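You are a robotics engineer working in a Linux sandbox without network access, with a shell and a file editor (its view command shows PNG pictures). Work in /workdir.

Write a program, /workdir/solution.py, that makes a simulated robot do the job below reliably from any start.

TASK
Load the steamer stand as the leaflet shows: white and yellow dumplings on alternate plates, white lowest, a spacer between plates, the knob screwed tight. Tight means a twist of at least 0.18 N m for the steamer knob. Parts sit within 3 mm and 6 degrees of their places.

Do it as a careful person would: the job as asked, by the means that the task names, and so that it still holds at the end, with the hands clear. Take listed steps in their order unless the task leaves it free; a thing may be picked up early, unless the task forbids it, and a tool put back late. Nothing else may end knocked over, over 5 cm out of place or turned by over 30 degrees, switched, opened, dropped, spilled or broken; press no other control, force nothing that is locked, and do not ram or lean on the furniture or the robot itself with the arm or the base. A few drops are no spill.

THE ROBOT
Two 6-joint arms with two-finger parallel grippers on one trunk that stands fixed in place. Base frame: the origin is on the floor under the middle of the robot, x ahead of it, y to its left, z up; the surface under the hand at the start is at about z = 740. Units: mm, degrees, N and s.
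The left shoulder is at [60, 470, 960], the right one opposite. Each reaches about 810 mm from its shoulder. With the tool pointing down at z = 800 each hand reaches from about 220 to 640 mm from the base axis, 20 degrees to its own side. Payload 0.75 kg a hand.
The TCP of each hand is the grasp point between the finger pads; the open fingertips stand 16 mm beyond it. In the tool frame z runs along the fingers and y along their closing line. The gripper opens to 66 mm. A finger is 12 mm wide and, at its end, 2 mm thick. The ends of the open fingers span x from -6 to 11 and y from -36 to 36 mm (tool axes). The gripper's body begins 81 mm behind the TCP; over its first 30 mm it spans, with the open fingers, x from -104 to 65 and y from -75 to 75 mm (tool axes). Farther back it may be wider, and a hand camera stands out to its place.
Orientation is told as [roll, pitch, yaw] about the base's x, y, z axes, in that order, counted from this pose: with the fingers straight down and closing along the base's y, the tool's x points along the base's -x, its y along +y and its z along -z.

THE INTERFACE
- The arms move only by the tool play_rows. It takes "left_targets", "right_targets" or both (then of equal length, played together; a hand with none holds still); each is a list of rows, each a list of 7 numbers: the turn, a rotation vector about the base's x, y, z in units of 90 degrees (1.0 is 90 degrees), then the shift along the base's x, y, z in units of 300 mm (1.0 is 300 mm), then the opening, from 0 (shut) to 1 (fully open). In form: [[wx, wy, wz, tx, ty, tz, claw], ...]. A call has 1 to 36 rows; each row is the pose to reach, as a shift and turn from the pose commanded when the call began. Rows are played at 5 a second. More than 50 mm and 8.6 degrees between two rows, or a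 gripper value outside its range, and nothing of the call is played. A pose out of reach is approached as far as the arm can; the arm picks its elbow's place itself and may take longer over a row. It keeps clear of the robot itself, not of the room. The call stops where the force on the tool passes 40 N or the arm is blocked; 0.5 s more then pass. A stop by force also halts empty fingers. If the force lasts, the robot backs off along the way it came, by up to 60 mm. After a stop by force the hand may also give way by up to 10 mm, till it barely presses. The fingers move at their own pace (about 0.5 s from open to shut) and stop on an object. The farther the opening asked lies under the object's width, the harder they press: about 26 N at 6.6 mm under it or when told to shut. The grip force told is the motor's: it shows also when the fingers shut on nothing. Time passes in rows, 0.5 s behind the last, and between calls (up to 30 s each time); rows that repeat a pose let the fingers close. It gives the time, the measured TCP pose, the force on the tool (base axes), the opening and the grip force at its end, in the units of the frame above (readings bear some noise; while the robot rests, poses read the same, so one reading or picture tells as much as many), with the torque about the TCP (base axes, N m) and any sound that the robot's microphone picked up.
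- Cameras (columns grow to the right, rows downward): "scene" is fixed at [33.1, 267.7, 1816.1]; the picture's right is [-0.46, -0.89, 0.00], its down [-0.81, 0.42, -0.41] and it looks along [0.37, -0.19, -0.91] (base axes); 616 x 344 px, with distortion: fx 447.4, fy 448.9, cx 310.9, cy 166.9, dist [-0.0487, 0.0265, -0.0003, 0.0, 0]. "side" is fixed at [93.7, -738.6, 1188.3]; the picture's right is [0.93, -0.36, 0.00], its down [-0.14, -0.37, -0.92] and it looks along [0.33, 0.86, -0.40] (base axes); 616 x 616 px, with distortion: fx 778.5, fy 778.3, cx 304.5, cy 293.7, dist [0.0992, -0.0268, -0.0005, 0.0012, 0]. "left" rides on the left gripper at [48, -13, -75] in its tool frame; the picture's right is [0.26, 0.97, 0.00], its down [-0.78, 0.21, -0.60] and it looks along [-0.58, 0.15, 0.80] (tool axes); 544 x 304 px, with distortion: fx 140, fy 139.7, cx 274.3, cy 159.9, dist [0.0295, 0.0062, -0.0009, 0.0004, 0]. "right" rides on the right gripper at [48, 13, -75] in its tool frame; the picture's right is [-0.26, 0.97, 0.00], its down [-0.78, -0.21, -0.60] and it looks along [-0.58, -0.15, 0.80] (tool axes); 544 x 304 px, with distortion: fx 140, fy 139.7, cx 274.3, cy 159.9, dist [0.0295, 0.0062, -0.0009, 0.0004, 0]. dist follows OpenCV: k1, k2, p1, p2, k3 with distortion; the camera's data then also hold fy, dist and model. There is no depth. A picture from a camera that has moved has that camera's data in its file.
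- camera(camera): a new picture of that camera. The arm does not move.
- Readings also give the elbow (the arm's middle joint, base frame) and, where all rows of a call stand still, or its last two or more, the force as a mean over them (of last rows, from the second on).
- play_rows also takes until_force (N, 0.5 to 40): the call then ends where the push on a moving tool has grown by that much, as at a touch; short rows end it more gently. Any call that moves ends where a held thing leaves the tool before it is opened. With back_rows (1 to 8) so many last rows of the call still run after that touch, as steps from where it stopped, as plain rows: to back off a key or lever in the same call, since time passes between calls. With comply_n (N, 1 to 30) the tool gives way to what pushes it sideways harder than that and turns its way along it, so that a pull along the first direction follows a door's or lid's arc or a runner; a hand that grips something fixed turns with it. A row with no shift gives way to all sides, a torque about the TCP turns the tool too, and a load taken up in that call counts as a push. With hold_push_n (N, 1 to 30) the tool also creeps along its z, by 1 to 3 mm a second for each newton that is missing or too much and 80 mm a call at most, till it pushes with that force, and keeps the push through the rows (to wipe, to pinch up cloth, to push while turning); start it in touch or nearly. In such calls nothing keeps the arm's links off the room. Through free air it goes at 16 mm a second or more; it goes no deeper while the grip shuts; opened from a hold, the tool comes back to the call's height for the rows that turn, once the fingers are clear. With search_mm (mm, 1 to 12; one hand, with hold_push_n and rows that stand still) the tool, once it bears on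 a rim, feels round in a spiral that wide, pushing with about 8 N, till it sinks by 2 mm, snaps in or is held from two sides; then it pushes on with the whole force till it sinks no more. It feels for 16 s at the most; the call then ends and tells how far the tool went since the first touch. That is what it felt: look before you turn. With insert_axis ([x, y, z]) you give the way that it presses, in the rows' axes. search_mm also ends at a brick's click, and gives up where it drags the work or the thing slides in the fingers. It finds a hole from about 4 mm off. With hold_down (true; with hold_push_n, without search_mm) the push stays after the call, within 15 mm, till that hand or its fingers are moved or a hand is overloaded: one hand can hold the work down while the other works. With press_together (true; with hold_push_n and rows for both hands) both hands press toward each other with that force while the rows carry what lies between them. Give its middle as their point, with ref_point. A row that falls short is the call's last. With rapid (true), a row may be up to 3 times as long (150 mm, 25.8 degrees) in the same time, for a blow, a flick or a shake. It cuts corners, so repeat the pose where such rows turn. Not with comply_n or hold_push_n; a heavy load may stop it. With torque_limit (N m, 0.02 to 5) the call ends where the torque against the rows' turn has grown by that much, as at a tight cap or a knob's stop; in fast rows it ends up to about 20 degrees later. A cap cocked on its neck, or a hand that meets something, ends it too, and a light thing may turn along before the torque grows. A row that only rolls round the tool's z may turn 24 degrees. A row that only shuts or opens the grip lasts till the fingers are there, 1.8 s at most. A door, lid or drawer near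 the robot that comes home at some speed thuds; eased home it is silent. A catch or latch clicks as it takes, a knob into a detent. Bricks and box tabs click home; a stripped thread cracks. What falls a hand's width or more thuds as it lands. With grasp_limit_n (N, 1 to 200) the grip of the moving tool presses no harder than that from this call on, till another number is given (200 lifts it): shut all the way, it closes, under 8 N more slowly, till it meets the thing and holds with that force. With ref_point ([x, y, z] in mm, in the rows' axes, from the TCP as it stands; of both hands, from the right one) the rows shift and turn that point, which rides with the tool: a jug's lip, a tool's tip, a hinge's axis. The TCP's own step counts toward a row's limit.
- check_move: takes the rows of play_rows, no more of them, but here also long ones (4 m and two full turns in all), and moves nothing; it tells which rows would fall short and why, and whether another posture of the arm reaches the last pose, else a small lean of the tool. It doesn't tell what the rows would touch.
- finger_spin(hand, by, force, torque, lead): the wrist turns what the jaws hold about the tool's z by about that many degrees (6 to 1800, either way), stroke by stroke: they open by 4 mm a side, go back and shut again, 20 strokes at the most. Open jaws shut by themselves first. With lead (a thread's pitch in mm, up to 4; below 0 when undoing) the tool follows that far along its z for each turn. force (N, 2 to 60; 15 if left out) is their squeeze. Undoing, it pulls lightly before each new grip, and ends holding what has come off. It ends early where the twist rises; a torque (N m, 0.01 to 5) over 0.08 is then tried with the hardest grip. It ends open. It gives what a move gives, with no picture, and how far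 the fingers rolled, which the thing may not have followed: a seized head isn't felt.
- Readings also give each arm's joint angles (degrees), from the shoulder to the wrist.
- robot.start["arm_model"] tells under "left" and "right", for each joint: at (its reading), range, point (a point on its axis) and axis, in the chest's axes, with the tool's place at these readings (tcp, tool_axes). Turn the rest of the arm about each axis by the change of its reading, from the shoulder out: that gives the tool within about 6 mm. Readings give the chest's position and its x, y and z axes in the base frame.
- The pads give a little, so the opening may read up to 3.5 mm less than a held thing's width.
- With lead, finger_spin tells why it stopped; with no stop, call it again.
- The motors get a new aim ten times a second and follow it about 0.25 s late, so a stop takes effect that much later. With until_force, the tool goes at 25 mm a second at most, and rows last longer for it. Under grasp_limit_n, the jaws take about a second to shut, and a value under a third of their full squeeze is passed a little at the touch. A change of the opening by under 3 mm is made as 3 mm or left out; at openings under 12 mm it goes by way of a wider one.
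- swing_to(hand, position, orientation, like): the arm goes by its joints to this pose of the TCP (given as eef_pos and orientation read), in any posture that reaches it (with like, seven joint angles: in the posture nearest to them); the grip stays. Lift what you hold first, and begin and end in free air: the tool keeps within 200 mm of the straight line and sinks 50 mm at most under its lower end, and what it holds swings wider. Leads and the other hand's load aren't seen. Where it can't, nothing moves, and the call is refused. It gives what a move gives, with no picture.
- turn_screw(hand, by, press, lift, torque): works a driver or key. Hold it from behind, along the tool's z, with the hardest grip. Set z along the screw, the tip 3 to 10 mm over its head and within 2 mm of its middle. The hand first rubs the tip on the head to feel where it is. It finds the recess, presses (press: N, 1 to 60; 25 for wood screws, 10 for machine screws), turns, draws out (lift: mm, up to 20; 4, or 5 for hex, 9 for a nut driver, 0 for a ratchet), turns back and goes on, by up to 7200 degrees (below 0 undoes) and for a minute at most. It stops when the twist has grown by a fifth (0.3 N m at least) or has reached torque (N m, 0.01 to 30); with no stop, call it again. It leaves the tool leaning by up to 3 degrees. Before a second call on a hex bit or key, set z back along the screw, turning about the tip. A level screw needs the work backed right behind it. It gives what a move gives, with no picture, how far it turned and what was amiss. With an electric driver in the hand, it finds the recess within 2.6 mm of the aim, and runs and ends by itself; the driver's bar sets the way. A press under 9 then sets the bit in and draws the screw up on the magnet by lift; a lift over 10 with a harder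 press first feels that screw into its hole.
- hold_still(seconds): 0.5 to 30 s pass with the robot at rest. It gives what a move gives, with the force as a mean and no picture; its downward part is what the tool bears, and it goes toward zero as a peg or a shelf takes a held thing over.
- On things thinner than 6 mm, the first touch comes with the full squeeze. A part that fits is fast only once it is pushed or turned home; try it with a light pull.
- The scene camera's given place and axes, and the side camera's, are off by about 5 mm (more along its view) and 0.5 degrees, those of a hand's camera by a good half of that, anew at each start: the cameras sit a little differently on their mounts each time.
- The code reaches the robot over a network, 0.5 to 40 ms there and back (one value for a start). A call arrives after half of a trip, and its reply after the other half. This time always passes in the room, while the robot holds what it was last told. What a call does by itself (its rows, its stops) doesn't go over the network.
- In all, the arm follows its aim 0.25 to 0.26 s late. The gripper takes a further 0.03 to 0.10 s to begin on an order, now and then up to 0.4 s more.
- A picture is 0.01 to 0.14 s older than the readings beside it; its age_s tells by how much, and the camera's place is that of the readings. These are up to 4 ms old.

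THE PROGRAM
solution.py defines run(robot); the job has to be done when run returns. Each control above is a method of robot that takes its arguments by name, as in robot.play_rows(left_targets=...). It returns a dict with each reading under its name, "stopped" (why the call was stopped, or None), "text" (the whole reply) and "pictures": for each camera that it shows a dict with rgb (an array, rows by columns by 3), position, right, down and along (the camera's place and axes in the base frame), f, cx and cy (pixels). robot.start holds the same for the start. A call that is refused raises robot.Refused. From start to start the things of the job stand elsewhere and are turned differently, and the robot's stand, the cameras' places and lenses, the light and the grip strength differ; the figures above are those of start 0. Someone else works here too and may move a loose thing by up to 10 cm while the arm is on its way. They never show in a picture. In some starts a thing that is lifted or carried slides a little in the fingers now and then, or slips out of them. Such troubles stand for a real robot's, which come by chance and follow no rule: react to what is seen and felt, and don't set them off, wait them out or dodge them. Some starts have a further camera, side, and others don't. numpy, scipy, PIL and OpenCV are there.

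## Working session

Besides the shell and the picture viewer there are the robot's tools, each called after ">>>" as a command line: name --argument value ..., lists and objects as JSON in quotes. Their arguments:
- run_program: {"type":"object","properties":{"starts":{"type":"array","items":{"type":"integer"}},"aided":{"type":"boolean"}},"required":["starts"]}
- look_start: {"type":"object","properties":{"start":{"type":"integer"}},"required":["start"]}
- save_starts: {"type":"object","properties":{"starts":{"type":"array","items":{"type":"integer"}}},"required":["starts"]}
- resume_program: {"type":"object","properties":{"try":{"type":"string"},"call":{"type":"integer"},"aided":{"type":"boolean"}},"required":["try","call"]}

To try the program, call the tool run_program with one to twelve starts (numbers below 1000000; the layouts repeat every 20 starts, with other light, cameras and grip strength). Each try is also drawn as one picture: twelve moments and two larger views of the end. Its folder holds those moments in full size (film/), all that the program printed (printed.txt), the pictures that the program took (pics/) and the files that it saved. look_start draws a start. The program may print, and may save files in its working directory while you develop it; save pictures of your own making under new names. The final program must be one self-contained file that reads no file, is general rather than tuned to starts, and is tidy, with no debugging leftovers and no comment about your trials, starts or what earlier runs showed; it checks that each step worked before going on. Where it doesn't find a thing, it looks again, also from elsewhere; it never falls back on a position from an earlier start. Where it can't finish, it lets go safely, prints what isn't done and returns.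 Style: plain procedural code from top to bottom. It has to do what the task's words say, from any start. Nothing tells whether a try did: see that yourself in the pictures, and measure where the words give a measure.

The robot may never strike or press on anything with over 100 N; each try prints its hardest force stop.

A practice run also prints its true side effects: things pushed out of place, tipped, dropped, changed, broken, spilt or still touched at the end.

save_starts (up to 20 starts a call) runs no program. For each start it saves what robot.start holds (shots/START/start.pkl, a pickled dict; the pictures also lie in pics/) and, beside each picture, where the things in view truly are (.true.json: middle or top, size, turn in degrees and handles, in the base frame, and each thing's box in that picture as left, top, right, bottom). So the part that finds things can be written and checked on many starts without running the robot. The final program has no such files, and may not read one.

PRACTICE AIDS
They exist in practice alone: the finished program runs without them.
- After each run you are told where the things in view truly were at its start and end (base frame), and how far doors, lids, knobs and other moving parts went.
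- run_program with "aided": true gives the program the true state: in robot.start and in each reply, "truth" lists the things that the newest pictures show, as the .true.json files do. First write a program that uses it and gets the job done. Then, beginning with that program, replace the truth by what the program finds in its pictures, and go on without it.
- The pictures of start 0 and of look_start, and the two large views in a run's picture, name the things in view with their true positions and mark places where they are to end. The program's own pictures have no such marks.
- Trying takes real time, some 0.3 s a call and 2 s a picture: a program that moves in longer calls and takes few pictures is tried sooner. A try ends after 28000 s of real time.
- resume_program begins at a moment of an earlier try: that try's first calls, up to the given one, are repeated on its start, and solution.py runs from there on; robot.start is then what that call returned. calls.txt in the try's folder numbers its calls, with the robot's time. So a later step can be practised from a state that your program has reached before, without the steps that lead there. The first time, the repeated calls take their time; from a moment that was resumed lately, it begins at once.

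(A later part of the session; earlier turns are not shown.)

>>> run_program --starts '[83,101,102,104,105,107,115,119]'

```text
start 83: the program ran to its end; ended at 1128 s after 480 calls; force stops 0; side effects: none; picture: runs/043_start83/film.png
truly, at the start (base frame, mm): steamer stand middle [459.0, 15.0, 826.0], turned -108.0 degrees; steamer plate middle [298.0, 212.0, 754.0], turned -95.0 degrees; white dumpling middle [381.0, -208.0, 759.0], turned 30.0 degrees; white dumpling middle [386.0, -268.0, 759.0], turned 56.0 degrees; white dumpling middle [390.0, -325.0, 759.0], turned -46.0 degrees; brass spacer middle [267.0, 94.0, 750.0], turned -78.0 degrees; steamer plate middle [498.0, 225.0, 754.0], turned -65.0 degrees; yellow dumpling middle [494.0, -199.0, 759.0], turned 8.0 degrees; yellow dumpling middle [499.0, -255.0, 759.0], turned -152.0 degrees; yellow dumpling middle [505.0, -314.0, 759.0], turned 128.0 degrees; brass spacer middle [305.0, 35.0, 750.0], turned -87.0 degrees; steamer plate middle [308.0, 422.0, 754.0], turned -37.0 degrees; white dumpling middle [438.0, -204.0, 759.0], turned -117.0 degrees; white dumpling middle [442.0, -260.0, 759.0], turned 18.0 degrees; white dumpling middle [446.0, -318.0, 759.0], turned 57.0 degrees; brass spacer middle [262.0, 25.0, 750.0], turned -99.0 degrees
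truly, at the end (base frame, mm): steamer stand middle [418.0, -67.0, 826.0], turned -117.0 degrees; steamer plate middle [298.0, 212.0, 754.0], turned -95.0 degrees; white dumpling middle [381.0, -208.0, 759.0], turned 30.0 degrees; white dumpling middle [386.0, -268.0, 759.0], turned 56.0 degrees; white dumpling middle [390.0, -325.0, 759.0], turned -46.0 degrees; brass spacer middle [267.0, 94.0, 750.0], turned -78.0 degrees; steamer plate middle [498.0, 225.0, 754.0], turned -65.0 degrees; yellow dumpling middle [494.0, -199.0, 759.0], turned 8.0 degrees; yellow dumpling middle [499.0, -255.0, 759.0], turned -152.0 degrees; yellow dumpling middle [505.0, -314.0, 759.0], turned 128.0 degrees; brass spacer middle [418.0, -67.0, 788.0], turned -49.0 degrees; steamer plate middle [308.0, 422.0, 754.0], turned -37.0 degrees; white dumpling middle [458.0, -53.0, 768.0], turned -77.0 degrees; white dumpling middle [442.0, -260.0, 759.0], turned 18.0 degrees; white dumpling middle [446.0, -318.0, 759.0], turned 57.0 degrees; brass spacer middle [262.0, 25.0, 750.0], turned -99.0 degrees
Mishap: the white dumpling is not where it seemed to be.
Mishap: the white dumpling is not where it seemed to be.
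Mishap: the white dumpling is not where it seemed to be.
Mishap: the white dumpling is not where it seemed to be.
Mishap: the white dumpling is not where it seemed to be.
Mishap: the white dumpling is not where it seemed to be.
Mishap: the white dumpling is not where it seemed to be.
Not done: the knob is not tight. Still to go on the stand: 3 x plate, 6 x yellow dumpling, 1 x knob, 2 x space
calls 481 pics 160 cpu 254

start 101: the program ran to its end; ended at 1471 s after 972 calls; force stops 0; side effects: none; picture: runs/043_start101/film.png
truly, at the start (base frame, mm): steamer stand middle [471.0, 15.0, 826.0], turned -74.0 degrees; steamer plate middle [308.0, 213.0, 754.0], turned -85.0 degrees; white dumpling middle [326.0, -208.0, 759.0], turned 31.0 degrees; white dumpling middle [333.0, -268.0, 759.0], turned 57.0 degrees; white dumpling middle [337.0, -324.0, 759.0], turned -45.0 degrees; brass spacer middle [324.0, -8.0, 750.0], turned -126.0 degrees; steamer plate middle [508.0, 229.0, 754.0], turned -71.0 degrees; yellow dumpling middle [438.0, -196.0, 759.0], turned 9.0 degrees; yellow dumpling middle [445.0, -252.0, 759.0], turned -150.0 degrees; yellow dumpling middle [452.0, -311.0, 759.0], turned 129.0 degrees; brass spacer middle [278.0, 60.0, 750.0], turned -67.0 degrees; steamer plate middle [316.0, 405.0, 754.0], turned -40.0 degrees; white dumpling middle [382.0, -203.0, 759.0], turned -115.0 degrees; white dumpling middle [388.0, -259.0, 759.0], turned 19.0 degrees; white dumpling middle [394.0, -316.0, 759.0], turned 59.0 degrees; brass spacer middle [269.0, 20.0, 750.0], turned -89.0 degrees
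truly, at the end (base frame, mm): steamer stand middle [416.0, -68.0, 826.0], turned -70.0 degrees; steamer plate middle [416.0, -68.0, 763.0], turned -11.0 degrees; white dumpling middle [449.0, -96.0, 768.0], turned -28.0 degrees; white dumpling middle [424.0, -26.0, 852.0], turned -15.0 degrees; white dumpling middle [375.0, -80.0, 852.0], turned 45.0 degrees; brass spacer middle [416.0, -68.0, 788.0], turned 128.0 degrees; steamer plate middle [416.0, -68.0, 847.0], turned -131.0 degrees; yellow dumpling middle [382.0, -40.0, 810.0], turned 27.0 degrees; yellow dumpling middle [407.0, -111.0, 810.0], turned -90.0 degrees; yellow dumpling middle [382.0, -40.0, 894.0], turned -161.0 degrees; brass spacer middle [416.0, -68.0, 872.0], turned -87.0 degrees; steamer plate middle [416.0, -68.0, 805.0], turned 169.0 degrees; white dumpling middle [425.0, -25.0, 768.0], turned -103.0 degrees; white dumpling middle [376.0, -81.0, 768.0], turned 59.0 degrees; white dumpling middle [450.0, -96.0, 852.0], turned -32.0 degrees; brass spacer middle [416.0, -67.0, 830.0], turned -117.0 degrees
Mishap: the knob cannot be made out.
Mishap: the spacer slipped out of the fingers.
Mishap: the spacer slipped out of the fingers.
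Mishap: the yellow dumpling is not where it should be.
The steamer is loaded and its knob is tight.
calls 973 pics 216 cpu 104

start 102: the program ran to its end; ended at 1247 s after 862 calls; force stops 0; side effects: none; picture: runs/043_start102/film.png
truly, at the start (base frame, mm): steamer stand middle [516.0, 1.0, 826.0], turned -98.0 degrees; steamer plate middle [366.0, 225.0, 754.0], turned -90.0 degrees; white dumpling middle [351.0, -174.0, 759.0], turned 19.0 degrees; white dumpling middle [345.0, -233.0, 759.0], turned 46.0 degrees; white dumpling middle [338.0, -290.0, 759.0], turned -57.0 degrees; brass spacer middle [285.0, 110.0, 750.0], turned -59.0 degrees; steamer plate middle [569.0, 211.0, 754.0], turned -72.0 degrees; yellow dumpling middle [463.0, -185.0, 759.0], turned -3.0 degrees; yellow dumpling middle [458.0, -241.0, 759.0], turned -162.0 degrees; yellow dumpling middle [453.0, -300.0, 759.0], turned 117.0 degrees; brass spacer middle [358.0, 76.0, 750.0], turned -88.0 degrees; steamer plate middle [366.0, 405.0, 754.0], turned -40.0 degrees; white dumpling middle [407.0, -180.0, 759.0], turned -127.0 degrees; white dumpling middle [401.0, -236.0, 759.0], turned 7.0 degrees; white dumpling middle [395.0, -293.0, 759.0], turned 47.0 degrees; brass spacer middle [393.0, -90.0, 750.0], turned 170.0 degrees
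truly, at the end (base frame, mm): steamer stand middle [399.0, -62.0, 826.0], turned -106.0 degrees; steamer plate middle [399.0, -62.0, 763.0], turned -73.0 degrees; white dumpling middle [367.0, -33.0, 768.0], turned 65.0 degrees; white dumpling middle [436.0, -50.0, 852.0], turned 112.0 degrees; white dumpling middle [366.0, -32.0, 852.0], turned 28.0 degrees; brass spacer middle [398.0, -62.0, 872.0], turned -23.0 degrees; steamer plate middle [398.0, -62.0, 847.0], turned -73.0 degrees; yellow dumpling middle [408.0, -21.0, 810.0], turned -28.0 degrees; yellow dumpling middle [358.0, -74.0, 810.0], turned -138.0 degrees; yellow dumpling middle [428.0, -91.0, 894.0], turned 176.0 degrees; brass spacer middle [399.0, -62.0, 788.0], turned -93.0 degrees; steamer plate middle [399.0, -62.0, 805.0], turned -135.0 degrees; white dumpling middle [440.0, -49.0, 768.0], turned -122.0 degrees; white dumpling middle [389.0, -104.0, 768.0], turned -17.0 degrees; white dumpling middle [387.0, -103.0, 852.0], turned -27.0 degrees; brass spacer middle [398.0, -62.0, 830.0], turned 165.0 degrees
Mishap: the plate slipped out of the fingers.
The steamer is loaded and its knob is tight.
calls 863 pics 180 cpu 74

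start 104: the program ran to its end; ended at 1270 s after 887 calls; force stops 0; side effects: none; picture: runs/043_start104/film.png
truly, at the start (base frame, mm): steamer stand middle [448.0, -59.0, 826.0], turned -116.0 degrees; steamer plate middle [316.0, 175.0, 754.0], turned -90.0 degrees; white dumpling middle [341.0, -274.0, 759.0], turned 29.0 degrees; white dumpling middle [345.0, -334.0, 759.0], turned 55.0 degrees; white dumpling middle [348.0, -391.0, 759.0], turned -47.0 degrees; brass spacer middle [264.0, 66.0, 750.0], turned -61.0 degrees; steamer plate middle [527.0, 185.0, 754.0], turned -82.0 degrees; yellow dumpling middle [453.0, -266.0, 759.0], turned 7.0 degrees; yellow dumpling middle [458.0, -322.0, 759.0], turned -152.0 degrees; yellow dumpling middle [463.0, -381.0, 759.0], turned 127.0 degrees; brass spacer middle [254.0, 2.0, 750.0], turned -88.0 degrees; steamer plate middle [316.0, 355.0, 754.0], turned -40.0 degrees; white dumpling middle [397.0, -271.0, 759.0], turned -117.0 degrees; white dumpling middle [401.0, -327.0, 759.0], turned 17.0 degrees; white dumpling middle [405.0, -384.0, 759.0], turned 57.0 degrees; brass spacer middle [236.0, -40.0, 750.0], turned -65.0 degrees
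truly, at the end (base frame, mm): steamer stand middle [422.0, -84.0, 826.0], turned -115.0 degrees; steamer plate middle [421.0, -85.0, 889.0], turned -15.0 degrees; white dumpling middle [391.0, -55.0, 768.0], turned 108.0 degrees; white dumpling middle [463.0, -73.0, 852.0], turned 154.0 degrees; white dumpling middle [408.0, -126.0, 852.0], turned -128.0 degrees; brass spacer middle [422.0, -84.0, 788.0], turned -62.0 degrees; steamer plate middle [422.0, -84.0, 805.0], turned -135.0 degrees; yellow dumpling middle [433.0, -43.0, 810.0], turned 16.0 degrees; yellow dumpling middle [380.0, -95.0, 810.0], turned -114.0 degrees; yellow dumpling middle [452.0, -115.0, 894.0], turned -175.0 degrees; brass spacer middle [422.0, -84.0, 830.0], turned -119.0 degrees; steamer plate middle [422.0, -84.0, 763.0], turned 165.0 degrees; white dumpling middle [463.0, -74.0, 768.0], turned -121.0 degrees; white dumpling middle [410.0, -126.0, 768.0], turned -14.0 degrees; white dumpling middle [391.0, -54.0, 852.0], turned 134.0 degrees; brass spacer middle [421.0, -85.0, 872.0], turned -107.0 degrees
Mishap: the plate is not where it should be.
The steamer is loaded and its knob is tight.
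calls 888 pics 180 cpu 73

start 105: the program ran to its end; ended at 1418 s after 980 calls; force stops 0; side effects: none; picture: runs/043_start105/film.png
truly, at the start (base frame, mm): steamer stand middle [520.0, 22.0, 826.0], turned -86.0 degrees; steamer plate middle [366.0, 225.0, 754.0], turned -90.0 degrees; white dumpling middle [379.0, -214.0, 759.0], turned 23.0 degrees; white dumpling middle [376.0, -273.0, 759.0], turned 49.0 degrees; white dumpling middle [372.0, -330.0, 759.0], turned -54.0 degrees; brass spacer middle [397.0, 39.0, 750.0], turned -69.0 degrees; steamer plate middle [561.0, 222.0, 754.0], turned -75.0 degrees; yellow dumpling middle [492.0, -218.0, 759.0], turned 0.0 degrees; yellow dumpling middle [489.0, -275.0, 759.0], turned -159.0 degrees; yellow dumpling middle [487.0, -334.0, 759.0], turned 121.0 degrees; brass spacer middle [414.0, 95.0, 750.0], turned -77.0 degrees; steamer plate middle [366.0, 405.0, 754.0], turned -40.0 degrees; white dumpling middle [435.0, -217.0, 759.0], turned -124.0 degrees; white dumpling middle [432.0, -273.0, 759.0], turned 10.0 degrees; white dumpling middle [429.0, -330.0, 759.0], turned 50.0 degrees; brass spacer middle [329.0, 57.0, 750.0], turned -82.0 degrees
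truly, at the end (base frame, mm): steamer stand middle [411.0, -76.0, 826.0], turned -87.0 degrees; steamer plate middle [411.0, -76.0, 889.0], turned -12.0 degrees; white dumpling middle [379.0, -47.0, 768.0], turned 71.0 degrees; white dumpling middle [452.0, -63.0, 852.0], turned 123.0 degrees; white dumpling middle [379.0, -46.0, 852.0], turned 33.0 degrees; brass spacer middle [411.0, -75.0, 788.0], turned -90.0 degrees; steamer plate middle [411.0, -76.0, 805.0], turned -134.0 degrees; yellow dumpling middle [422.0, -33.0, 810.0], turned 12.0 degrees; yellow dumpling middle [369.0, -88.0, 810.0], turned -141.0 degrees; yellow dumpling middle [444.0, -104.0, 894.0], turned 176.0 degrees; brass spacer middle [411.0, -76.0, 872.0], turned -117.0 degrees; steamer plate middle [411.0, -76.0, 763.0], turned 167.0 degrees; white dumpling middle [451.0, -62.0, 768.0], turned -115.0 degrees; white dumpling middle [401.0, -118.0, 768.0], turned -21.0 degrees; white dumpling middle [401.0, -119.0, 852.0], turned 114.0 degrees; brass spacer middle [411.0, -76.0, 830.0], turned -84.0 degrees
Mishap: the white dumpling is not where it should be.
The steamer is loaded and its knob is tight.
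calls 981 pics 214 cpu 82

start 107: the program ran to its end; ended at 1165 s after 843 calls; force stops 0; side effects: none; picture: runs/043_start107/film.png
truly, at the start (base frame, mm): steamer stand middle [489.0, 14.0, 826.0], turned -72.0 degrees; steamer plate middle [366.0, 225.0, 754.0], turned -90.0 degrees; white dumpling middle [331.0, -194.0, 759.0], turned 33.0 degrees; white dumpling middle [340.0, -253.0, 759.0], turned 59.0 degrees; white dumpling middle [346.0, -309.0, 759.0], turned -43.0 degrees; brass spacer middle [301.0, 85.0, 750.0], turned -90.0 degrees; steamer plate middle [548.0, 225.0, 754.0], turned -65.0 degrees; yellow dumpling middle [443.0, -178.0, 759.0], turned 11.0 degrees; yellow dumpling middle [451.0, -234.0, 759.0], turned -149.0 degrees; yellow dumpling middle [460.0, -292.0, 759.0], turned 131.0 degrees; brass spacer middle [372.0, 111.0, 750.0], turned -11.0 degrees; steamer plate middle [365.0, 442.0, 754.0], turned -40.0 degrees; white dumpling middle [388.0, -187.0, 759.0], turned -113.0 degrees; white dumpling middle [395.0, -242.0, 759.0], turned 21.0 degrees; white dumpling middle [402.0, -299.0, 759.0], turned 60.0 degrees; brass spacer middle [359.0, 26.0, 750.0], turned 64.0 degrees
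truly, at the end (base frame, mm): steamer stand middle [395.0, -57.0, 826.0], turned -72.0 degrees; steamer plate middle [395.0, -57.0, 847.0], turned 170.0 degrees; white dumpling middle [361.0, -29.0, 768.0], turned 93.0 degrees; white dumpling middle [435.0, -41.0, 852.0], turned 140.0 degrees; white dumpling middle [387.0, -101.0, 852.0], turned -123.0 degrees; brass spacer middle [394.0, -58.0, 788.0], turned -110.0 degrees; steamer plate middle [395.0, -57.0, 805.0], turned -130.0 degrees; yellow dumpling middle [428.0, -85.0, 810.0], turned 11.0 degrees; yellow dumpling middle [403.0, -15.0, 810.0], turned -139.0 degrees; yellow dumpling middle [427.0, -84.0, 894.0], turned -179.0 degrees; brass spacer middle [395.0, -58.0, 872.0], turned -72.0 degrees; steamer plate middle [395.0, -58.0, 763.0], turned 170.0 degrees; white dumpling middle [437.0, -42.0, 768.0], turned -113.0 degrees; white dumpling middle [388.0, -100.0, 768.0], turned -20.0 degrees; white dumpling middle [362.0, -29.0, 852.0], turned 130.0 degrees; brass spacer middle [395.0, -58.0, 830.0], turned 5.0 degrees
The steamer is loaded and its knob is tight.
calls 844 pics 170 cpu 74

start 115: the program ran to its end; ended at 1343 s after 943 calls; force stops 0; side effects: none; picture: runs/043_start115/film.png
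truly, at the start (base frame, mm): steamer stand middle [550.0, 32.0, 826.0], turned -81.0 degrees; steamer plate middle [416.0, 225.0, 754.0], turned -90.0 degrees; white dumpling middle [455.0, -188.0, 759.0], turned 14.0 degrees; white dumpling middle [443.0, -246.0, 759.0], turned 40.0 degrees; white dumpling middle [430.0, -301.0, 759.0], turned -63.0 degrees; brass spacer middle [369.0, 123.0, 750.0], turned 159.0 degrees; steamer plate middle [604.0, 220.0, 754.0], turned -71.0 degrees; yellow dumpling middle [565.0, -210.0, 759.0], turned -9.0 degrees; yellow dumpling middle [554.0, -266.0, 759.0], turned -168.0 degrees; yellow dumpling middle [543.0, -324.0, 759.0], turned 112.0 degrees; brass spacer middle [440.0, -78.0, 750.0], turned -110.0 degrees; steamer plate middle [415.0, 429.0, 754.0], turned -45.0 degrees; white dumpling middle [510.0, -200.0, 759.0], turned -133.0 degrees; white dumpling middle [498.0, -255.0, 759.0], turned 1.0 degrees; white dumpling middle [486.0, -311.0, 759.0], turned 41.0 degrees; brass spacer middle [424.0, 23.0, 750.0], turned -63.0 degrees
truly, at the end (base frame, mm): steamer stand middle [401.0, -55.0, 826.0], turned -79.0 degrees; steamer plate middle [401.0, -55.0, 763.0], turned -131.0 degrees; white dumpling middle [408.0, -12.0, 768.0], turned 12.0 degrees; white dumpling middle [360.0, -69.0, 768.0], turned 72.0 degrees; white dumpling middle [433.0, -83.0, 852.0], turned -125.0 degrees; brass spacer middle [401.0, -55.0, 872.0], turned 110.0 degrees; steamer plate middle [401.0, -55.0, 847.0], turned -131.0 degrees; yellow dumpling middle [440.0, -40.0, 810.0], turned 42.0 degrees; yellow dumpling middle [369.0, -28.0, 810.0], turned -135.0 degrees; yellow dumpling middle [369.0, -28.0, 894.0], turned 171.0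 degrees; brass spacer middle [401.0, -55.0, 788.0], turned -115.0 degrees; steamer plate middle [401.0, -56.0, 805.0], turned 169.0 degrees; white dumpling middle [434.0, -83.0, 768.0], turned -134.0 degrees; white dumpling middle [411.0, -14.0, 852.0], turned 3.0 degrees; white dumpling middle [360.0, -69.0, 852.0], turned 94.0 degrees; brass spacer middle [401.0, -56.0, 830.0], turned -84.0 degrees
Mishap: the white dumpling is not where it should be.
Mishap: the yellow dumpling is not where it should be.
The steamer is loaded and its knob is tight.
calls 944 pics 202 cpu 85

start 119: the program ran to its end; ended at 1622 s after 1122 calls; force stops 0; side effects: none; picture: runs/043_start119/film.png
truly, at the start (base frame, mm): steamer stand middle [514.0, 45.0, 826.0], turned -102.0 degrees; steamer plate middle [360.0, 263.0, 754.0], turned -92.0 degrees; white dumpling middle [371.0, -128.0, 759.0], turned 4.0 degrees; white dumpling middle [349.0, -184.0, 759.0], turned 30.0 degrees; white dumpling middle [328.0, -237.0, 759.0], turned -72.0 degrees; brass spacer middle [382.0, 66.0, 750.0], turned -129.0 degrees; steamer plate middle [547.0, 264.0, 754.0], turned -70.0 degrees; yellow dumpling middle [476.0, -169.0, 759.0], turned -18.0 degrees; yellow dumpling middle [456.0, -222.0, 759.0], turned -177.0 degrees; yellow dumpling middle [436.0, -277.0, 759.0], turned 102.0 degrees; brass spacer middle [384.0, 112.0, 750.0], turned -93.0 degrees; steamer plate middle [353.0, 468.0, 754.0], turned -40.0 degrees; white dumpling middle [423.0, -149.0, 759.0], turned -142.0 degrees; white dumpling middle [403.0, -202.0, 759.0], turned -8.0 degrees; white dumpling middle [382.0, -255.0, 759.0], turned 32.0 degrees; brass spacer middle [390.0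, -32.0, 750.0], turned -83.0 degrees
truly, at the end (base frame, mm): steamer stand middle [335.0, 12.0, 826.0], turned -102.0 degrees; steamer plate middle [335.0, 11.0, 763.0], turned -71.0 degrees; white dumpling middle [376.0, 27.0, 768.0], turned -58.0 degrees; white dumpling middle [325.0, -32.0, 768.0], turned 4.0 degrees; white dumpling middle [328.0, -237.0, 759.0], turned -72.0 degrees; brass spacer middle [335.0, 12.0, 788.0], turned -151.0 degrees; steamer plate middle [547.0, 264.0, 754.0], turned -70.0 degrees; yellow dumpling middle [476.0, -169.0, 759.0], turned -18.0 degrees; yellow dumpling middle [456.0, -222.0, 759.0], turned -177.0 degrees; yellow dumpling middle [436.0, -277.0, 759.0], turned 102.0 degrees; brass spacer middle [415.0, 166.0, 750.0], turned -82.0 degrees; steamer plate middle [353.0, 468.0, 754.0], turned -40.0 degrees; white dumpling middle [300.0, 40.0, 768.0], turned -143.0 degrees; white dumpling middle [403.0, -202.0, 759.0], turned -8.0 degrees; white dumpling middle [382.0, -255.0, 759.0], turned 32.0 degrees; brass spacer middle [288.0, -126.0, 750.0], turned -41.0 degrees
Mishap: the dumplings do not stay in the middle of their wells.
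Mishap: the dumplings do not stay in the middle of their wells.
Mishap: the dumplings do not stay in the middle of their wells.
Mishap: the dumplings do not stay in the middle of their wells.
Mishap: the dumplings do not stay in the middle of their wells.
Mishap: the dumplings do not stay in the middle of their wells.
Mishap: the dumplings do not stay in the middle of their wells.
Not done: the knob is not tight. Still to go on the stand: 3 x plate, 6 x yellow dumpling, 1 x knob, 2 x space
calls 1123 pics 255 cpu 105
```

```bash
cd /workdir && cp dev/solution_039.py solution.py; for d in runs/043*; do echo -n "${d:14} "; grep -E "stagger|off by|Mishap|recheck" $d/trace.txt | tr -d '[]' | awk '/stagger/{printf "S%.1f ",$2} /off by/{printf "%.1f ", sqrt($3*$3+$4*$4)} /Mishap/{printf "M "} /recheck/{printf "r%s ",$2}' | cut -c1-230; echo; done | grep .; echo; awk '/recheck/{f=1} f{print; n++} n>11{exit}' runs/043_start119/trace.txt | cut -c1-110; echo; grep -B4 -m1 -A9 Mishap runs/043_start83/trace.txt | cut -c1-140;  grep -E "examine|find white" runs/043_start83/trace.txt | tail -4 | cut -c1-140
```

```text
101 M M 0.5 0.3 1.0 r0.6 r0.2 r1.1 M 0.9 2.2 0.3 1.2 r0.8 r0.8 r1.2 1.6 0.5 1.4 1.0 1.3 r1.0 r1.2 r0.6 S-11.2 0.8 0.9 0.4 r0.5 M r1.3 r0.4 r0.8 
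102 M 0.7 0.8 0.5 r0.5 r0.7 r1.1 1.2 1.5 0.4 1.2 r1.3 r1.2 r0.7 S-2.8 0.8 0.5 0.7 r1.1 r0.6 r0.6 0.9 0.1 0.3 r0.3 r0.4 r1.0 
104 0.8 1.4 0.2 r1.5 r1.4 r0.3 S9.4 1.9 1.7 1.7 0.6 0.5 0.3 r0.5 r1.3 r0.2 0.1 0.6 0.3 r0.5 r0.9 r0.3 M r0.8 r0.4 r3.4 1.1 r0.4 r0.9 r1.1 0.2 0.2 0.3 r0.4 r0.4 r0.3 
105 0.7 1.3 0.1 r0.1 r1.0 r1.3 1.4 0.8 0.6 0.3 r0.3 r0.6 r0.2 S-8.3 1.6 0.5 0.5 0.5 r0.6 r0.6 M r9.5 r1.0 r1.0 0.6 r0.5 r10.0 r0.7 2.0 0.9 S2.6 S3.6 r0.6 r0.8 r0.8 2.1 1.3 0.7 1.4 1.3 S-2.8 r0.1 r1.4 r1.5 
107 1.2 0.2 1.5 0.8 r0.8 r0.9 r0.1 0.8 0.3 0.8 r0.8 r0.8 r0.8 S5.8 1.4 0.3 0.2 0.9 r0.4 r0.3 r0.9 0.8 0.4 0.5 r0.5 r0.7 r1.0 
115 0.9 M 1.0 1.6 0.6 r0.6 r1.3 r0.6 0.1 0.8 0.6 r0.6 M r0.3 r0.5 r0.6 1.0 2.8 0.7 1.6 0.3 S12.7 r1.8 r1.2 r0.4 0.4 0.7 1.1 r0.7 r0.6 r1.1 
119 0.8 0.5 0.9 r9.0 r0.9 r9.8 0.4 0.8 r10.3 r1.4 r1.3 1.4 2.2 1.2 M 1.5 0.9 r1.0 r2.3 r1.2 1.7 1.0 r1.7 r0.9 r2.3 0.6 r1.7 r0.4 r8.3 M r0.9 r1.3 r9.0 0.9 r1.1 r1.3 r9.1 0.2 r1.6 r2.5 r10.2 M r0.9 r10.2 r7.9 0.8 0.6 r0.7 r1.9 r8.4 0.4
83 M M M M 0.6 M M M M M M M M M 

  recheck 9.0
  locate 280 left white [372.2   36.05 752.68] [ 0.45 -1.08] yaw -47.9 score 0.73 share 0.78 
  recheck 0.9
  locate 280 left white [305.89  32.22 752.68] [ 9.81 -0.2 ] yaw 22.0 score 0.56 share 0.78 
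  recheck 9.8
== take white 281 left head -10 tilt 10
  locate 283 left white [296.66  31.   752.76] [-9.23 -1.22] yaw 22.0 score 0.92 share 0.94 
== take white 284 left head -10 tilt 10
  locate 287 left white [296.1   30.97 752.76] [-0.56 -0.03] yaw 22.0 score 0.93 share 0.97 
  width 30.7
  gauge 293 [ 0.8  -0.25 -1.05] [ 0.   -0.08  0.  ] share 0.68 0.68 width 30.7
  gauge 297 [ 0.12 -0.26 -0.45] [-0.   -0.05 -0.  ] share 0.66 0.66 width 30.7

  watch 119 0.98 0.98
  in 123 [ 0.26 -0.14  1.46]
  locate 127 left plate [415.71 -68.33 749.22] [-0.22 -0.04] yaw 18.3 score 0.97 share 1.00 
  brass 3
Mishap: the spacer does not show on the rod.
  on the rod? spacer 0.4987575
  brass 71
  brass 4
  locate 141 right plate [415.63 -68.46 748.69] [-0.08 -0.13] yaw 18.2 score 0.87 share 0.94 
  locate 141 right knob [286.29 -46.28 739.53] [-0.13 -0.34] yaw 0.0 score 0.88 share 0.92 
  locate 141 right white [ 434.21 -205.52  742.98] [-0.64  1.43] yaw -0.0 score 0.73 share 0.68 
  find spacer (415,-68,773)0.39L5 (415,-68,773)0.38L5 (415,-68,772)0.38L4
  on the rod? spacer 0.49874225
  brass 72
  find white (406,-110,751)0.85 (456,-54,764)0.82 (378,-208,755)0.80L8
  examine 459 white 4 [338.98 196.75 761.67] 754.2963254636446 [338.45 197.94 775.48] lean 7 head -109 best 0.69 up 0.69 score 0.18
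  find white (271,176,749)0.88L10 (272,176,749)0.85L9 (272,176,749)0.85L9
  examine 478 white 4 [269.65 184.09 764.37] 743.6963254636446 [275.84 183.82 780.59] lean 89 head 145 best 0.64 up 0.63 score 0.14
```

```bash
cd /workdir && ls && wc -l src/*.py && cat src/p8*.py
```

```text
dev
final.py
lib0.py
mk.sh
pics
runs
shots
solution.py
src
start0
v
  101 src/p0_head.py
  175 src/p1_geom.py
  246 src/p2_vision.py
  314 src/p3_find.py
  128 src/p4_motion.py
  218 src/p5_plan.py
  190 src/p6_survey.py
  314 src/p7_skills.py
  374 src/p8_job.py
 2060 total


# ----------------------------------------------------------------- the job

def tray_hand():
    return nearer_hand(STATE["tray"].mean(0))


def reach_excess(spots):
    """By how much the stand would be too far there for both hands to load it and one to turn the knob."""
    reaches = [from_shoulder(hand, spots) for hand in HANDS]
    return np.maximum(np.min(reaches, 0) - UPRIGHT_REACH, np.max(reaches, 0) - LEANING_REACH)


def stand_spot(shunned=None):
    """The nearest place within reach, and away from a shunned part, to which the stand can be drawn."""
    start = np.r_[middle(deck())[:2], TABLE]
    spots = start + grid(250, 5).reshape(-1, 3)
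    excess = [reach_excess(spots) / (20 if shunned else 1),
              RADIUS["stand"] - TABLE_MARGIN - inside(STATE["table"], spots)]
    for share in (1, 0.75, 0.5):
        places, radius = start + share * (spots - start), PLATE_RADIUS + 8 if share == 1 else RADIUS["stand"]
        excess.append(radius + inside(STATE["tray"], places))
        excess += [radius + PLATE_RADIUS + 7 - apart(frame(places), plate["pose"]) for plate in loose("plate")]
    costs = length(spots - start) + 30 * np.maximum(excess, 0).sum(0)
    costs += 2 * np.maximum(from_shoulder(tray_hand(), spots) - UPRIGHT_REACH - 15, 0)
    for part in loose(*STAND_ROOM):
        costs += 60 * (apart(frame(spots), part["pose"]) < STAND_ROOM[part["kind"]])
    if shunned:
        gained = apart(frame(spots), shunned["pose"]) - apart(frame(start), shunned["pose"])
        costs += 10 * np.maximum(40 - gained, 0) + 1000 * ((spots - start) @ (middle(shunned) - start) > 0)
        for part in loose(*RESTING_LEANS):
            costs += 30 * np.maximum(PLATE_RADIUS + 20 - apart(frame(spots), part["pose"]), 0)
    return spots[costs.argmin()]


def shove_deck(hand, goal, pace):
    """Slide or turn the gripped top of the stand to this pose, let it go and measure it."""
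    target = goal @ np.linalg.inv(deck()["pose"]) @ tool_pose(hand)
    shift_stand(goal, lying_on(deck()))
    glide(hand, target, pace, free=False)
    let_go(hand, goal)
    inspect(hand)


def slide_stand(spot):
    """Slide the stand to a spot. From arm's length, where the hand has to lie flat, it comes only part of the way."""
    top = deck()
    shift, tilts = (spot - middle(top)) * [1, 1, 0], TILTS[-1:]
    if arm_length(top) > LEANING_REACH + 20:
        shift, tilts = 60 * unit(shift), FAR_TILTS
    goal = shifted(top["pose"], shift)
    print("stand shift", middle(top), spot)  # DEBUG
    shove_deck(seize(top, goal[None], headroom(top), tilts), goal, 8)


def make_room(part):
    """Free a part that no hand gets at: take the dumpling next to it off the plate, or slide the stand away."""
    cargo = sorted(lying_on(deck()), key=lambda other: length(middle(other) - middle(part)))
    neighbours = [other for other in cargo if other["kind"] in SOFT and other["placed"]]
    if neighbours and cargo[0] is part and not part["placed"]:
        stand_up(neighbours[0])
        return
    spot = stand_spot(part)
    beside = 60 < apart(part["pose"], deck()["pose"]) < 160 and middle(part)[2] < TABLE + 30
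    slides = len(placed("plate")) <= LOW_STACK and apart(frame(spot), deck()["pose"]) > 8
    require(beside and slides, f"no hand gets at the {NAME[part['kind']]}")
    slide_stand(spot)


def draw_stand_near():
    """Clear the small parts out of the stand's way and slide it over the table until it is within reach."""
    for _ in range(4):
        spot, start = stand_spot(), middle(deck())
        way = [{"kind": "stand", "pose": frame(start + share * (spot - start))} for share in (1, 0.75, 0.5, 0.3)]
        for part in loose(*STAND_ROOM):
            gaps = [apart(part["pose"], stop["pose"]) for stop in way]
            if gaps[0] < STAND_ROOM[part["kind"]] or min(gaps) < RADIUS["stand"] + 28 or lean(part["pose"]) > 20:
                stand_up(part, way)
        if apart(frame(spot), deck()["pose"]) < 9:
            return
        slide_stand(spot)


def plate_yaws(level):
    """The ways in which a plate may be turned. No well is to lie right behind the rod for the hand that fills it."""
    if not placed("plate"):
        return bearing(middle(deck()) - shoulder(tray_hand())) + STAGGER * (np.arange(6) + 0.5)
    lead = DRAG * (level == len(FILLINGS) - 1)
    return bearing(placed("plate")[0]["pose"][:3, 0]) + lead + STAGGER * (level + np.array([0, 2, 4]))


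def stagger_error(plate):
    """By how much the top plate has to turn to stand crosswise to the one below it."""
    return wrapped(plate_yaws(len(placed("plate")) - 1)[0] - bearing(plate["pose"][:3, 0]), 2 * STAGGER)


def square_plate():
    """Turn the top plate by its hub until its wells lie between those of the plate below."""
    plate = deck()
    for _ in range(3):
        if abs(stagger_error(plate)) < 2.5:
            return
        print("stagger", stagger_error(plate))  # DEBUG
        hand = seize(plate, plate["pose"][None], headroom(plate))
        # The shutting fingers may turn the hub until its flats lie against them.
        confirm(plate, [look(hand)])
        shove_deck(hand, nudged(plate["pose"], np.eye(6)[5] * stagger_error(plate)), 4)
    require(abs(stagger_error(plate)) < 3.5, "the plate does not stay turned as it should")


def put_on_rod(kind, yaws):
    """A held part hides the stand, so its hand measures that beforehand and the other keeps watch."""
    goals = next_seat(kind, yaws)
    rise = TABLE + ROD_TOP + 18 - goals[0, 2, 3]
    part = ready(kind, goals, rise)
    hand, grasp, goal, _ = plan(part, grasps(part, TILTS), goals, rise)
    require(hand, f"no hand gets at the {kind}")
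    park(OTHER[hand])
    travel(hand, shifted(goal @ np.linalg.inv(part["pose"]) @ grasp, rise * UP), FULL_OPENING)
    inspect(hand)
    goals, watch = next_seat(kind, yaws), look(OTHER[hand])
    take(part, goals, rise, hands=[hand])
    thread(hand, carry(hand, goals, rise)[0], watch)
    view = inspect(hand)
    if kind == "spacer" and not brass_shows(view, part["pose"]):
        forget(part)
        raise RuntimeError("the spacer does not show on the rod")


def add_dumpling(kind, well):
    for tolerance in (1.4, 1.4, 1.4, 1.7, 2.0, 2.3):
        seated = [part for part in known(kind) if in_well(part, well, 8 if part["placed"] else tolerance)]
        if seated:
            seated[0]["placed"] = True
            return
        dumpling = ready(kind, well_seats(well), HOVER)
        set_down(take(dumpling, well_seats(well), HOVER), well_seats(well))
        print("  off by", (dumpling["pose"] - well_seats(well)[0])[:2, 3])  # DEBUG
    raise RuntimeError("the dumpling does not stay in the middle of its well")


def fill_plate(kind):
    """Put a dumpling in each well. As one may be brushed while the next goes in, all are measured again."""
    plate = deck()
    for tolerance in (2.0, 2.3, 2.6):
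        for well in sorted(well_centres(), key=lambda well: -from_shoulder(tray_hand(), apply(plate["pose"], well))):
            add_dumpling(kind, well)
        square_plate()
        view = overlook(nearer_hand(middle(plate)), middle(plate))
        confirm(plate, [view])
        filling = [part for part in lying_on(plate) if part["kind"] == kind and part["placed"]]
        for part in filling:
            confirm(part, [view])
            part["placed"] = any(in_well(part, well, tolerance) for well in well_centres())
            print("  recheck %.1f" % min(length((part["pose"] - well_seats(well)[0])[:3, 3]) for well in well_centres()))  # DEBUG
        if all(part["placed"] for part in filling):
            return
    raise RuntimeError("the dumplings do not stay in the middle of their wells")


def over_knob(hand, height):
    """The upright tool pose on the rod's axis from which a stroke begins."""
    joints = joints_for(hand, frame(np.r_[deck()["pose"][:2, 3], TABLE + height], attitude(0, 0)))
    joints[5] = SIDE[hand] * STROKE_END
    return tool_pose(hand, joints)


def stroke_left(hand):
    return SIDE[hand] * STATE[hand]["joints"][5] + STROKE_END


def press(hand, force):
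    """Bear down on what the hand grips, so that the stand stays flat and still."""
    STATE[hand]["load"] = -force
    glide(hand, shifted(tool_pose(hand, STATE[hand]["expected"]), (-0.5 if force else 0.5) * UP), free=False)


def plate_depth(hand):
    """How far below a hand's camera the top plate is seen to lie."""
    view = uncovered(look(hand), deck())
    found = fit([view], "plate", deck()["pose"], [3, 3, 6, 2, 2, 5], (5, 3, 2, 1.5))
    print("  depth", len(LOG) - 1, found["pose"][:3, 3], found["share"])  # DEBUG
    return view["pose"][2, 3] - found["pose"][2, 3]


def knob_way():
    """Goals, rise, tilts and hands for the knob: the nearer hand has to hold it from straight above."""
    return next_seat("knob", YAWS), 18, np.zeros(1), [nearer_hand(middle(deck()))]


def start_knob():
    """Set the knob on the rod and turn it until its thread holds against a light pull."""
    knob = ready("knob", *knob_way())
    hand = take(knob, *knob_way())
    arm = STATE[hand]
    for aside in feel_round(2.5, 6):
        travel(hand, over_knob(hand, KNOB_GRIP + 28))
        view = look(hand)
        gauge(hand, view)
        require(length(arm["grip"][:2, 3]) < 3.5 and lean(arm["grip"]) > 174, "the knob sits askew in the fingers")
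        confirm(deck(), [view])
        require(abs(stagger_error(deck())) < 4.5, "the top plate has turned")
        place = over_knob(hand, KNOB_GRIP)
        place = shifted(place, (next_seat("knob", 0) - place @ arm["grip"])[:3, 3] + aside)
        descend(hand, place, (15, 8), 0.7, 3)
        glide(hand, shifted(place, -3 * UP), 3, free=False)
        print("  knob on", (tool_pose(hand) - place)[:3, 3], arm["grip"][:3, 3])  # DEBUG
        press(hand, 4)
        print("  pressed", (tool_pose(hand) - place)[:3, 3])  # DEBUG
        knob["placed"] = True
        roll(hand, stroke_left(hand))
        confirm(deck(), [look(hand)])
        lowest, depth = tool_pose(hand), plate_depth(hand)
        print("  rolled", (tool_pose(hand) - place)[:3, 3])  # DEBUG
        arm["load"] = 0.0
        glide(hand, shifted(lowest, 6 * UP), 4, free=False)
        print("  pull", (tool_pose(hand) - lowest)[:3, 3])  # DEBUG
        knob["placed"] = plate_depth(hand) - depth < 2.5
        if knob["placed"]:
            glide(hand, lowest, 4, free=False)
            knob["pose"], arm["holds"] = next_seat("knob", 0), None
            set_opening(hand, GAPE["knob"])
            return
        glide(hand, shifted(lowest, 25 * UP), 6)
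    raise RuntimeError("the knob does not take the thread")


def grip_knob(hand):
    if apart(tool_pose(hand), deck()["pose"]) < 8 and lean(tool_pose(hand)) > 176:
        glide(hand, shifted(tool_pose(hand), 18 * UP))
        roll(hand, stroke_left(hand) - 2 * STROKE_END)
    else:
        park(OTHER[hand])
        travel(hand, over_knob(hand, KNOB_GRIP + 35), GAPE["knob"])
    confirm(deck(), [look(hand)])
    descend(hand, over_knob(hand, KNOB_GRIP), (8, 0), 0.8, 2.5)
    for squeeze in (5, 200):
        set_opening(hand, 0, 2, grasp_limit_n=squeeze)
    require(abs(STATE[hand]["width"] - GRIP_WIDTH["knob"]) < 4, "the fingers missed the knob")


def tighten_knob():
    """Screw the knob down stroke by stroke, in small steps once the twist rises.

    The twist counts from what the wrist and the free thread take by themselves.
    """
    hand = nearer_hand(middle(deck()))
    STATE["busy"] = deck()
    twist, tight = 0.0, False
    for _ in range(16):
        grip_knob(hand)
        press(hand, KNOB_PRESS)
        rising = [0.0]
        while not tight and stroke_left(hand) > 8 and len(rising) - np.argmax(rising) < 6:
            step = 8 if twist > 0.08 else 24 if STATE["screwed"] > 1400 else 105
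            step = min(step, stroke_left(hand))
            STATE["twists"].append(roll(hand, step))
            STATE["screwed"] += step
            twist = STATE["twists"][-1] - np.median(STATE["twists"][:15])
            print("  screwed %.0f %.2f %.2f" % (STATE["screwed"], STATE["twists"][-1], twist), tool_pose(hand)[:3, 3], LOG[-1][2][hand + "_contact_force"], STATE[hand]["width"])  # DEBUG
            if twist > 0.08:
                rising.append(twist)
            tight = twist > 1.45 * TIGHT or min(rising[-2:]) > 1.15 * TIGHT
        press(hand, 0)
        set_opening(hand, GAPE["knob"])
        if tight:
            return
    raise RuntimeError("the knob does not come tight")


def withdraw():
    """Put down whatever is held and bring both hands up clear of the work."""
    for hand in HANDS:
        arm = STATE[hand]
        part = arm["holds"]
        if part and part["placed"]:
            arm["holds"] = part = None
        arm["load"] = WEIGHT.get(part["kind"], 0.0) if part else 0.0
        if not part and arm["opening"] == 0:
            set_opening(hand, arm["width"] + 12)
        pose = tool_pose(hand)
        heights = np.arange(TABLE + ROD_TOP + 60 - pose[2, 3], 0, -10)
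        above = [pose for pose in shifted(pose, np.outer(heights, UP)) if joint_margin(joints_for(hand, pose)) > -3]
        if above:
            glide(hand, above[0])
        if part:
            put_aside(hand)


def tidy_up():
    """Set aside the small parts that have strayed onto a plate or too near to the stand."""
    for flat in [deck(), *loose("plate")]:
        for part in sorted(lying_on(flat), key=lambda part: -middle(part)[2]):
            seated = part["kind"] in SOFT and any(in_well(part, well, 9) for well in well_centres())
            if not part["placed"] and not seated:
                stand_up(part)
    for part in loose(*STAND_ROOM) if placed("plate") else ():
        if apart(part["pose"], deck()["pose"]) < STAND_ROOM[part["kind"]] - 12:
            stand_up(part)


def stack_plates():
    """Put on what is still missing, in the leaflet's order."""
    if not placed("plate") or len(placed("plate")) <= LOW_STACK and reach_excess(middle(deck())) > 25:
        draw_stand_near()
    for level in range(max(len(placed("plate")) - 1, 0), len(FILLINGS)):
        if len(placed("plate")) == level:
            if level:
                # Once the stack is tall, no hand may get past it to fetch the knob.
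                ready("knob", *knob_way())
            put_on_rod("plate", plate_yaws(level))
        if len(placed(*SOFT)) == 3 * level:
            square_plate()
        if len(placed("spacer")) == level < COUNT["spacer"]:
            put_on_rod("spacer", YAWS)
        fill_plate(FILLINGS[level])


def load_steamer():
    if not placed("knob"):
        stack_plates()
        start_knob()
    tighten_knob()


def attempt(*steps):
    """Take these steps in turn. Tells whether all of them went well."""
    try:
        for step in steps:
            step()
    except (RuntimeError, STATE["robot"].Refused) as mishap:
        print(f"Mishap: {mishap}.")
        return False
    return True


def look_around():
    if "table" in STATE:
        search(middle(STATE["busy"]))
    else:
        survey()
    for kind in COUNT:
        require(not missing(kind), f"a {NAME[kind]} is not in sight")
    for part in loose(*RESTING_LEANS):
        if part["doubtful"]:
            STATE["busy"] = part
            examine(part)
    STATE["busy"] = deck()


def clear_hands():
    for hand in HANDS:
        park(hand)


def run(robot):
    begin(robot)
    setbacks, done = [], False
    while not done and setbacks.count(len(placed(*COUNT))) < ATTEMPTS:
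        done = attempt(withdraw, look_around, tidy_up, load_steamer)
        if len(placed(*COUNT)) not in setbacks:
            STATE["failed"] = []
        STATE["failed"] += [tool_pose(hand) for hand in HANDS]
        setbacks.append(len(placed(*COUNT)))
    for _ in range(3):
        if attempt(withdraw, clear_hands):
            break
    if done:
        print("The steamer is loaded and its knob is tight.")
    else:
        left = [f"{COUNT[kind] - len(placed(kind))} x {NAME[kind]}" for kind in COUNT
                if kind != "stand" and len(placed(kind)) < COUNT[kind]]
        print("Not done: the knob is not tight. Still to go on the stand:", ", ".join(left) or "nothing")
```

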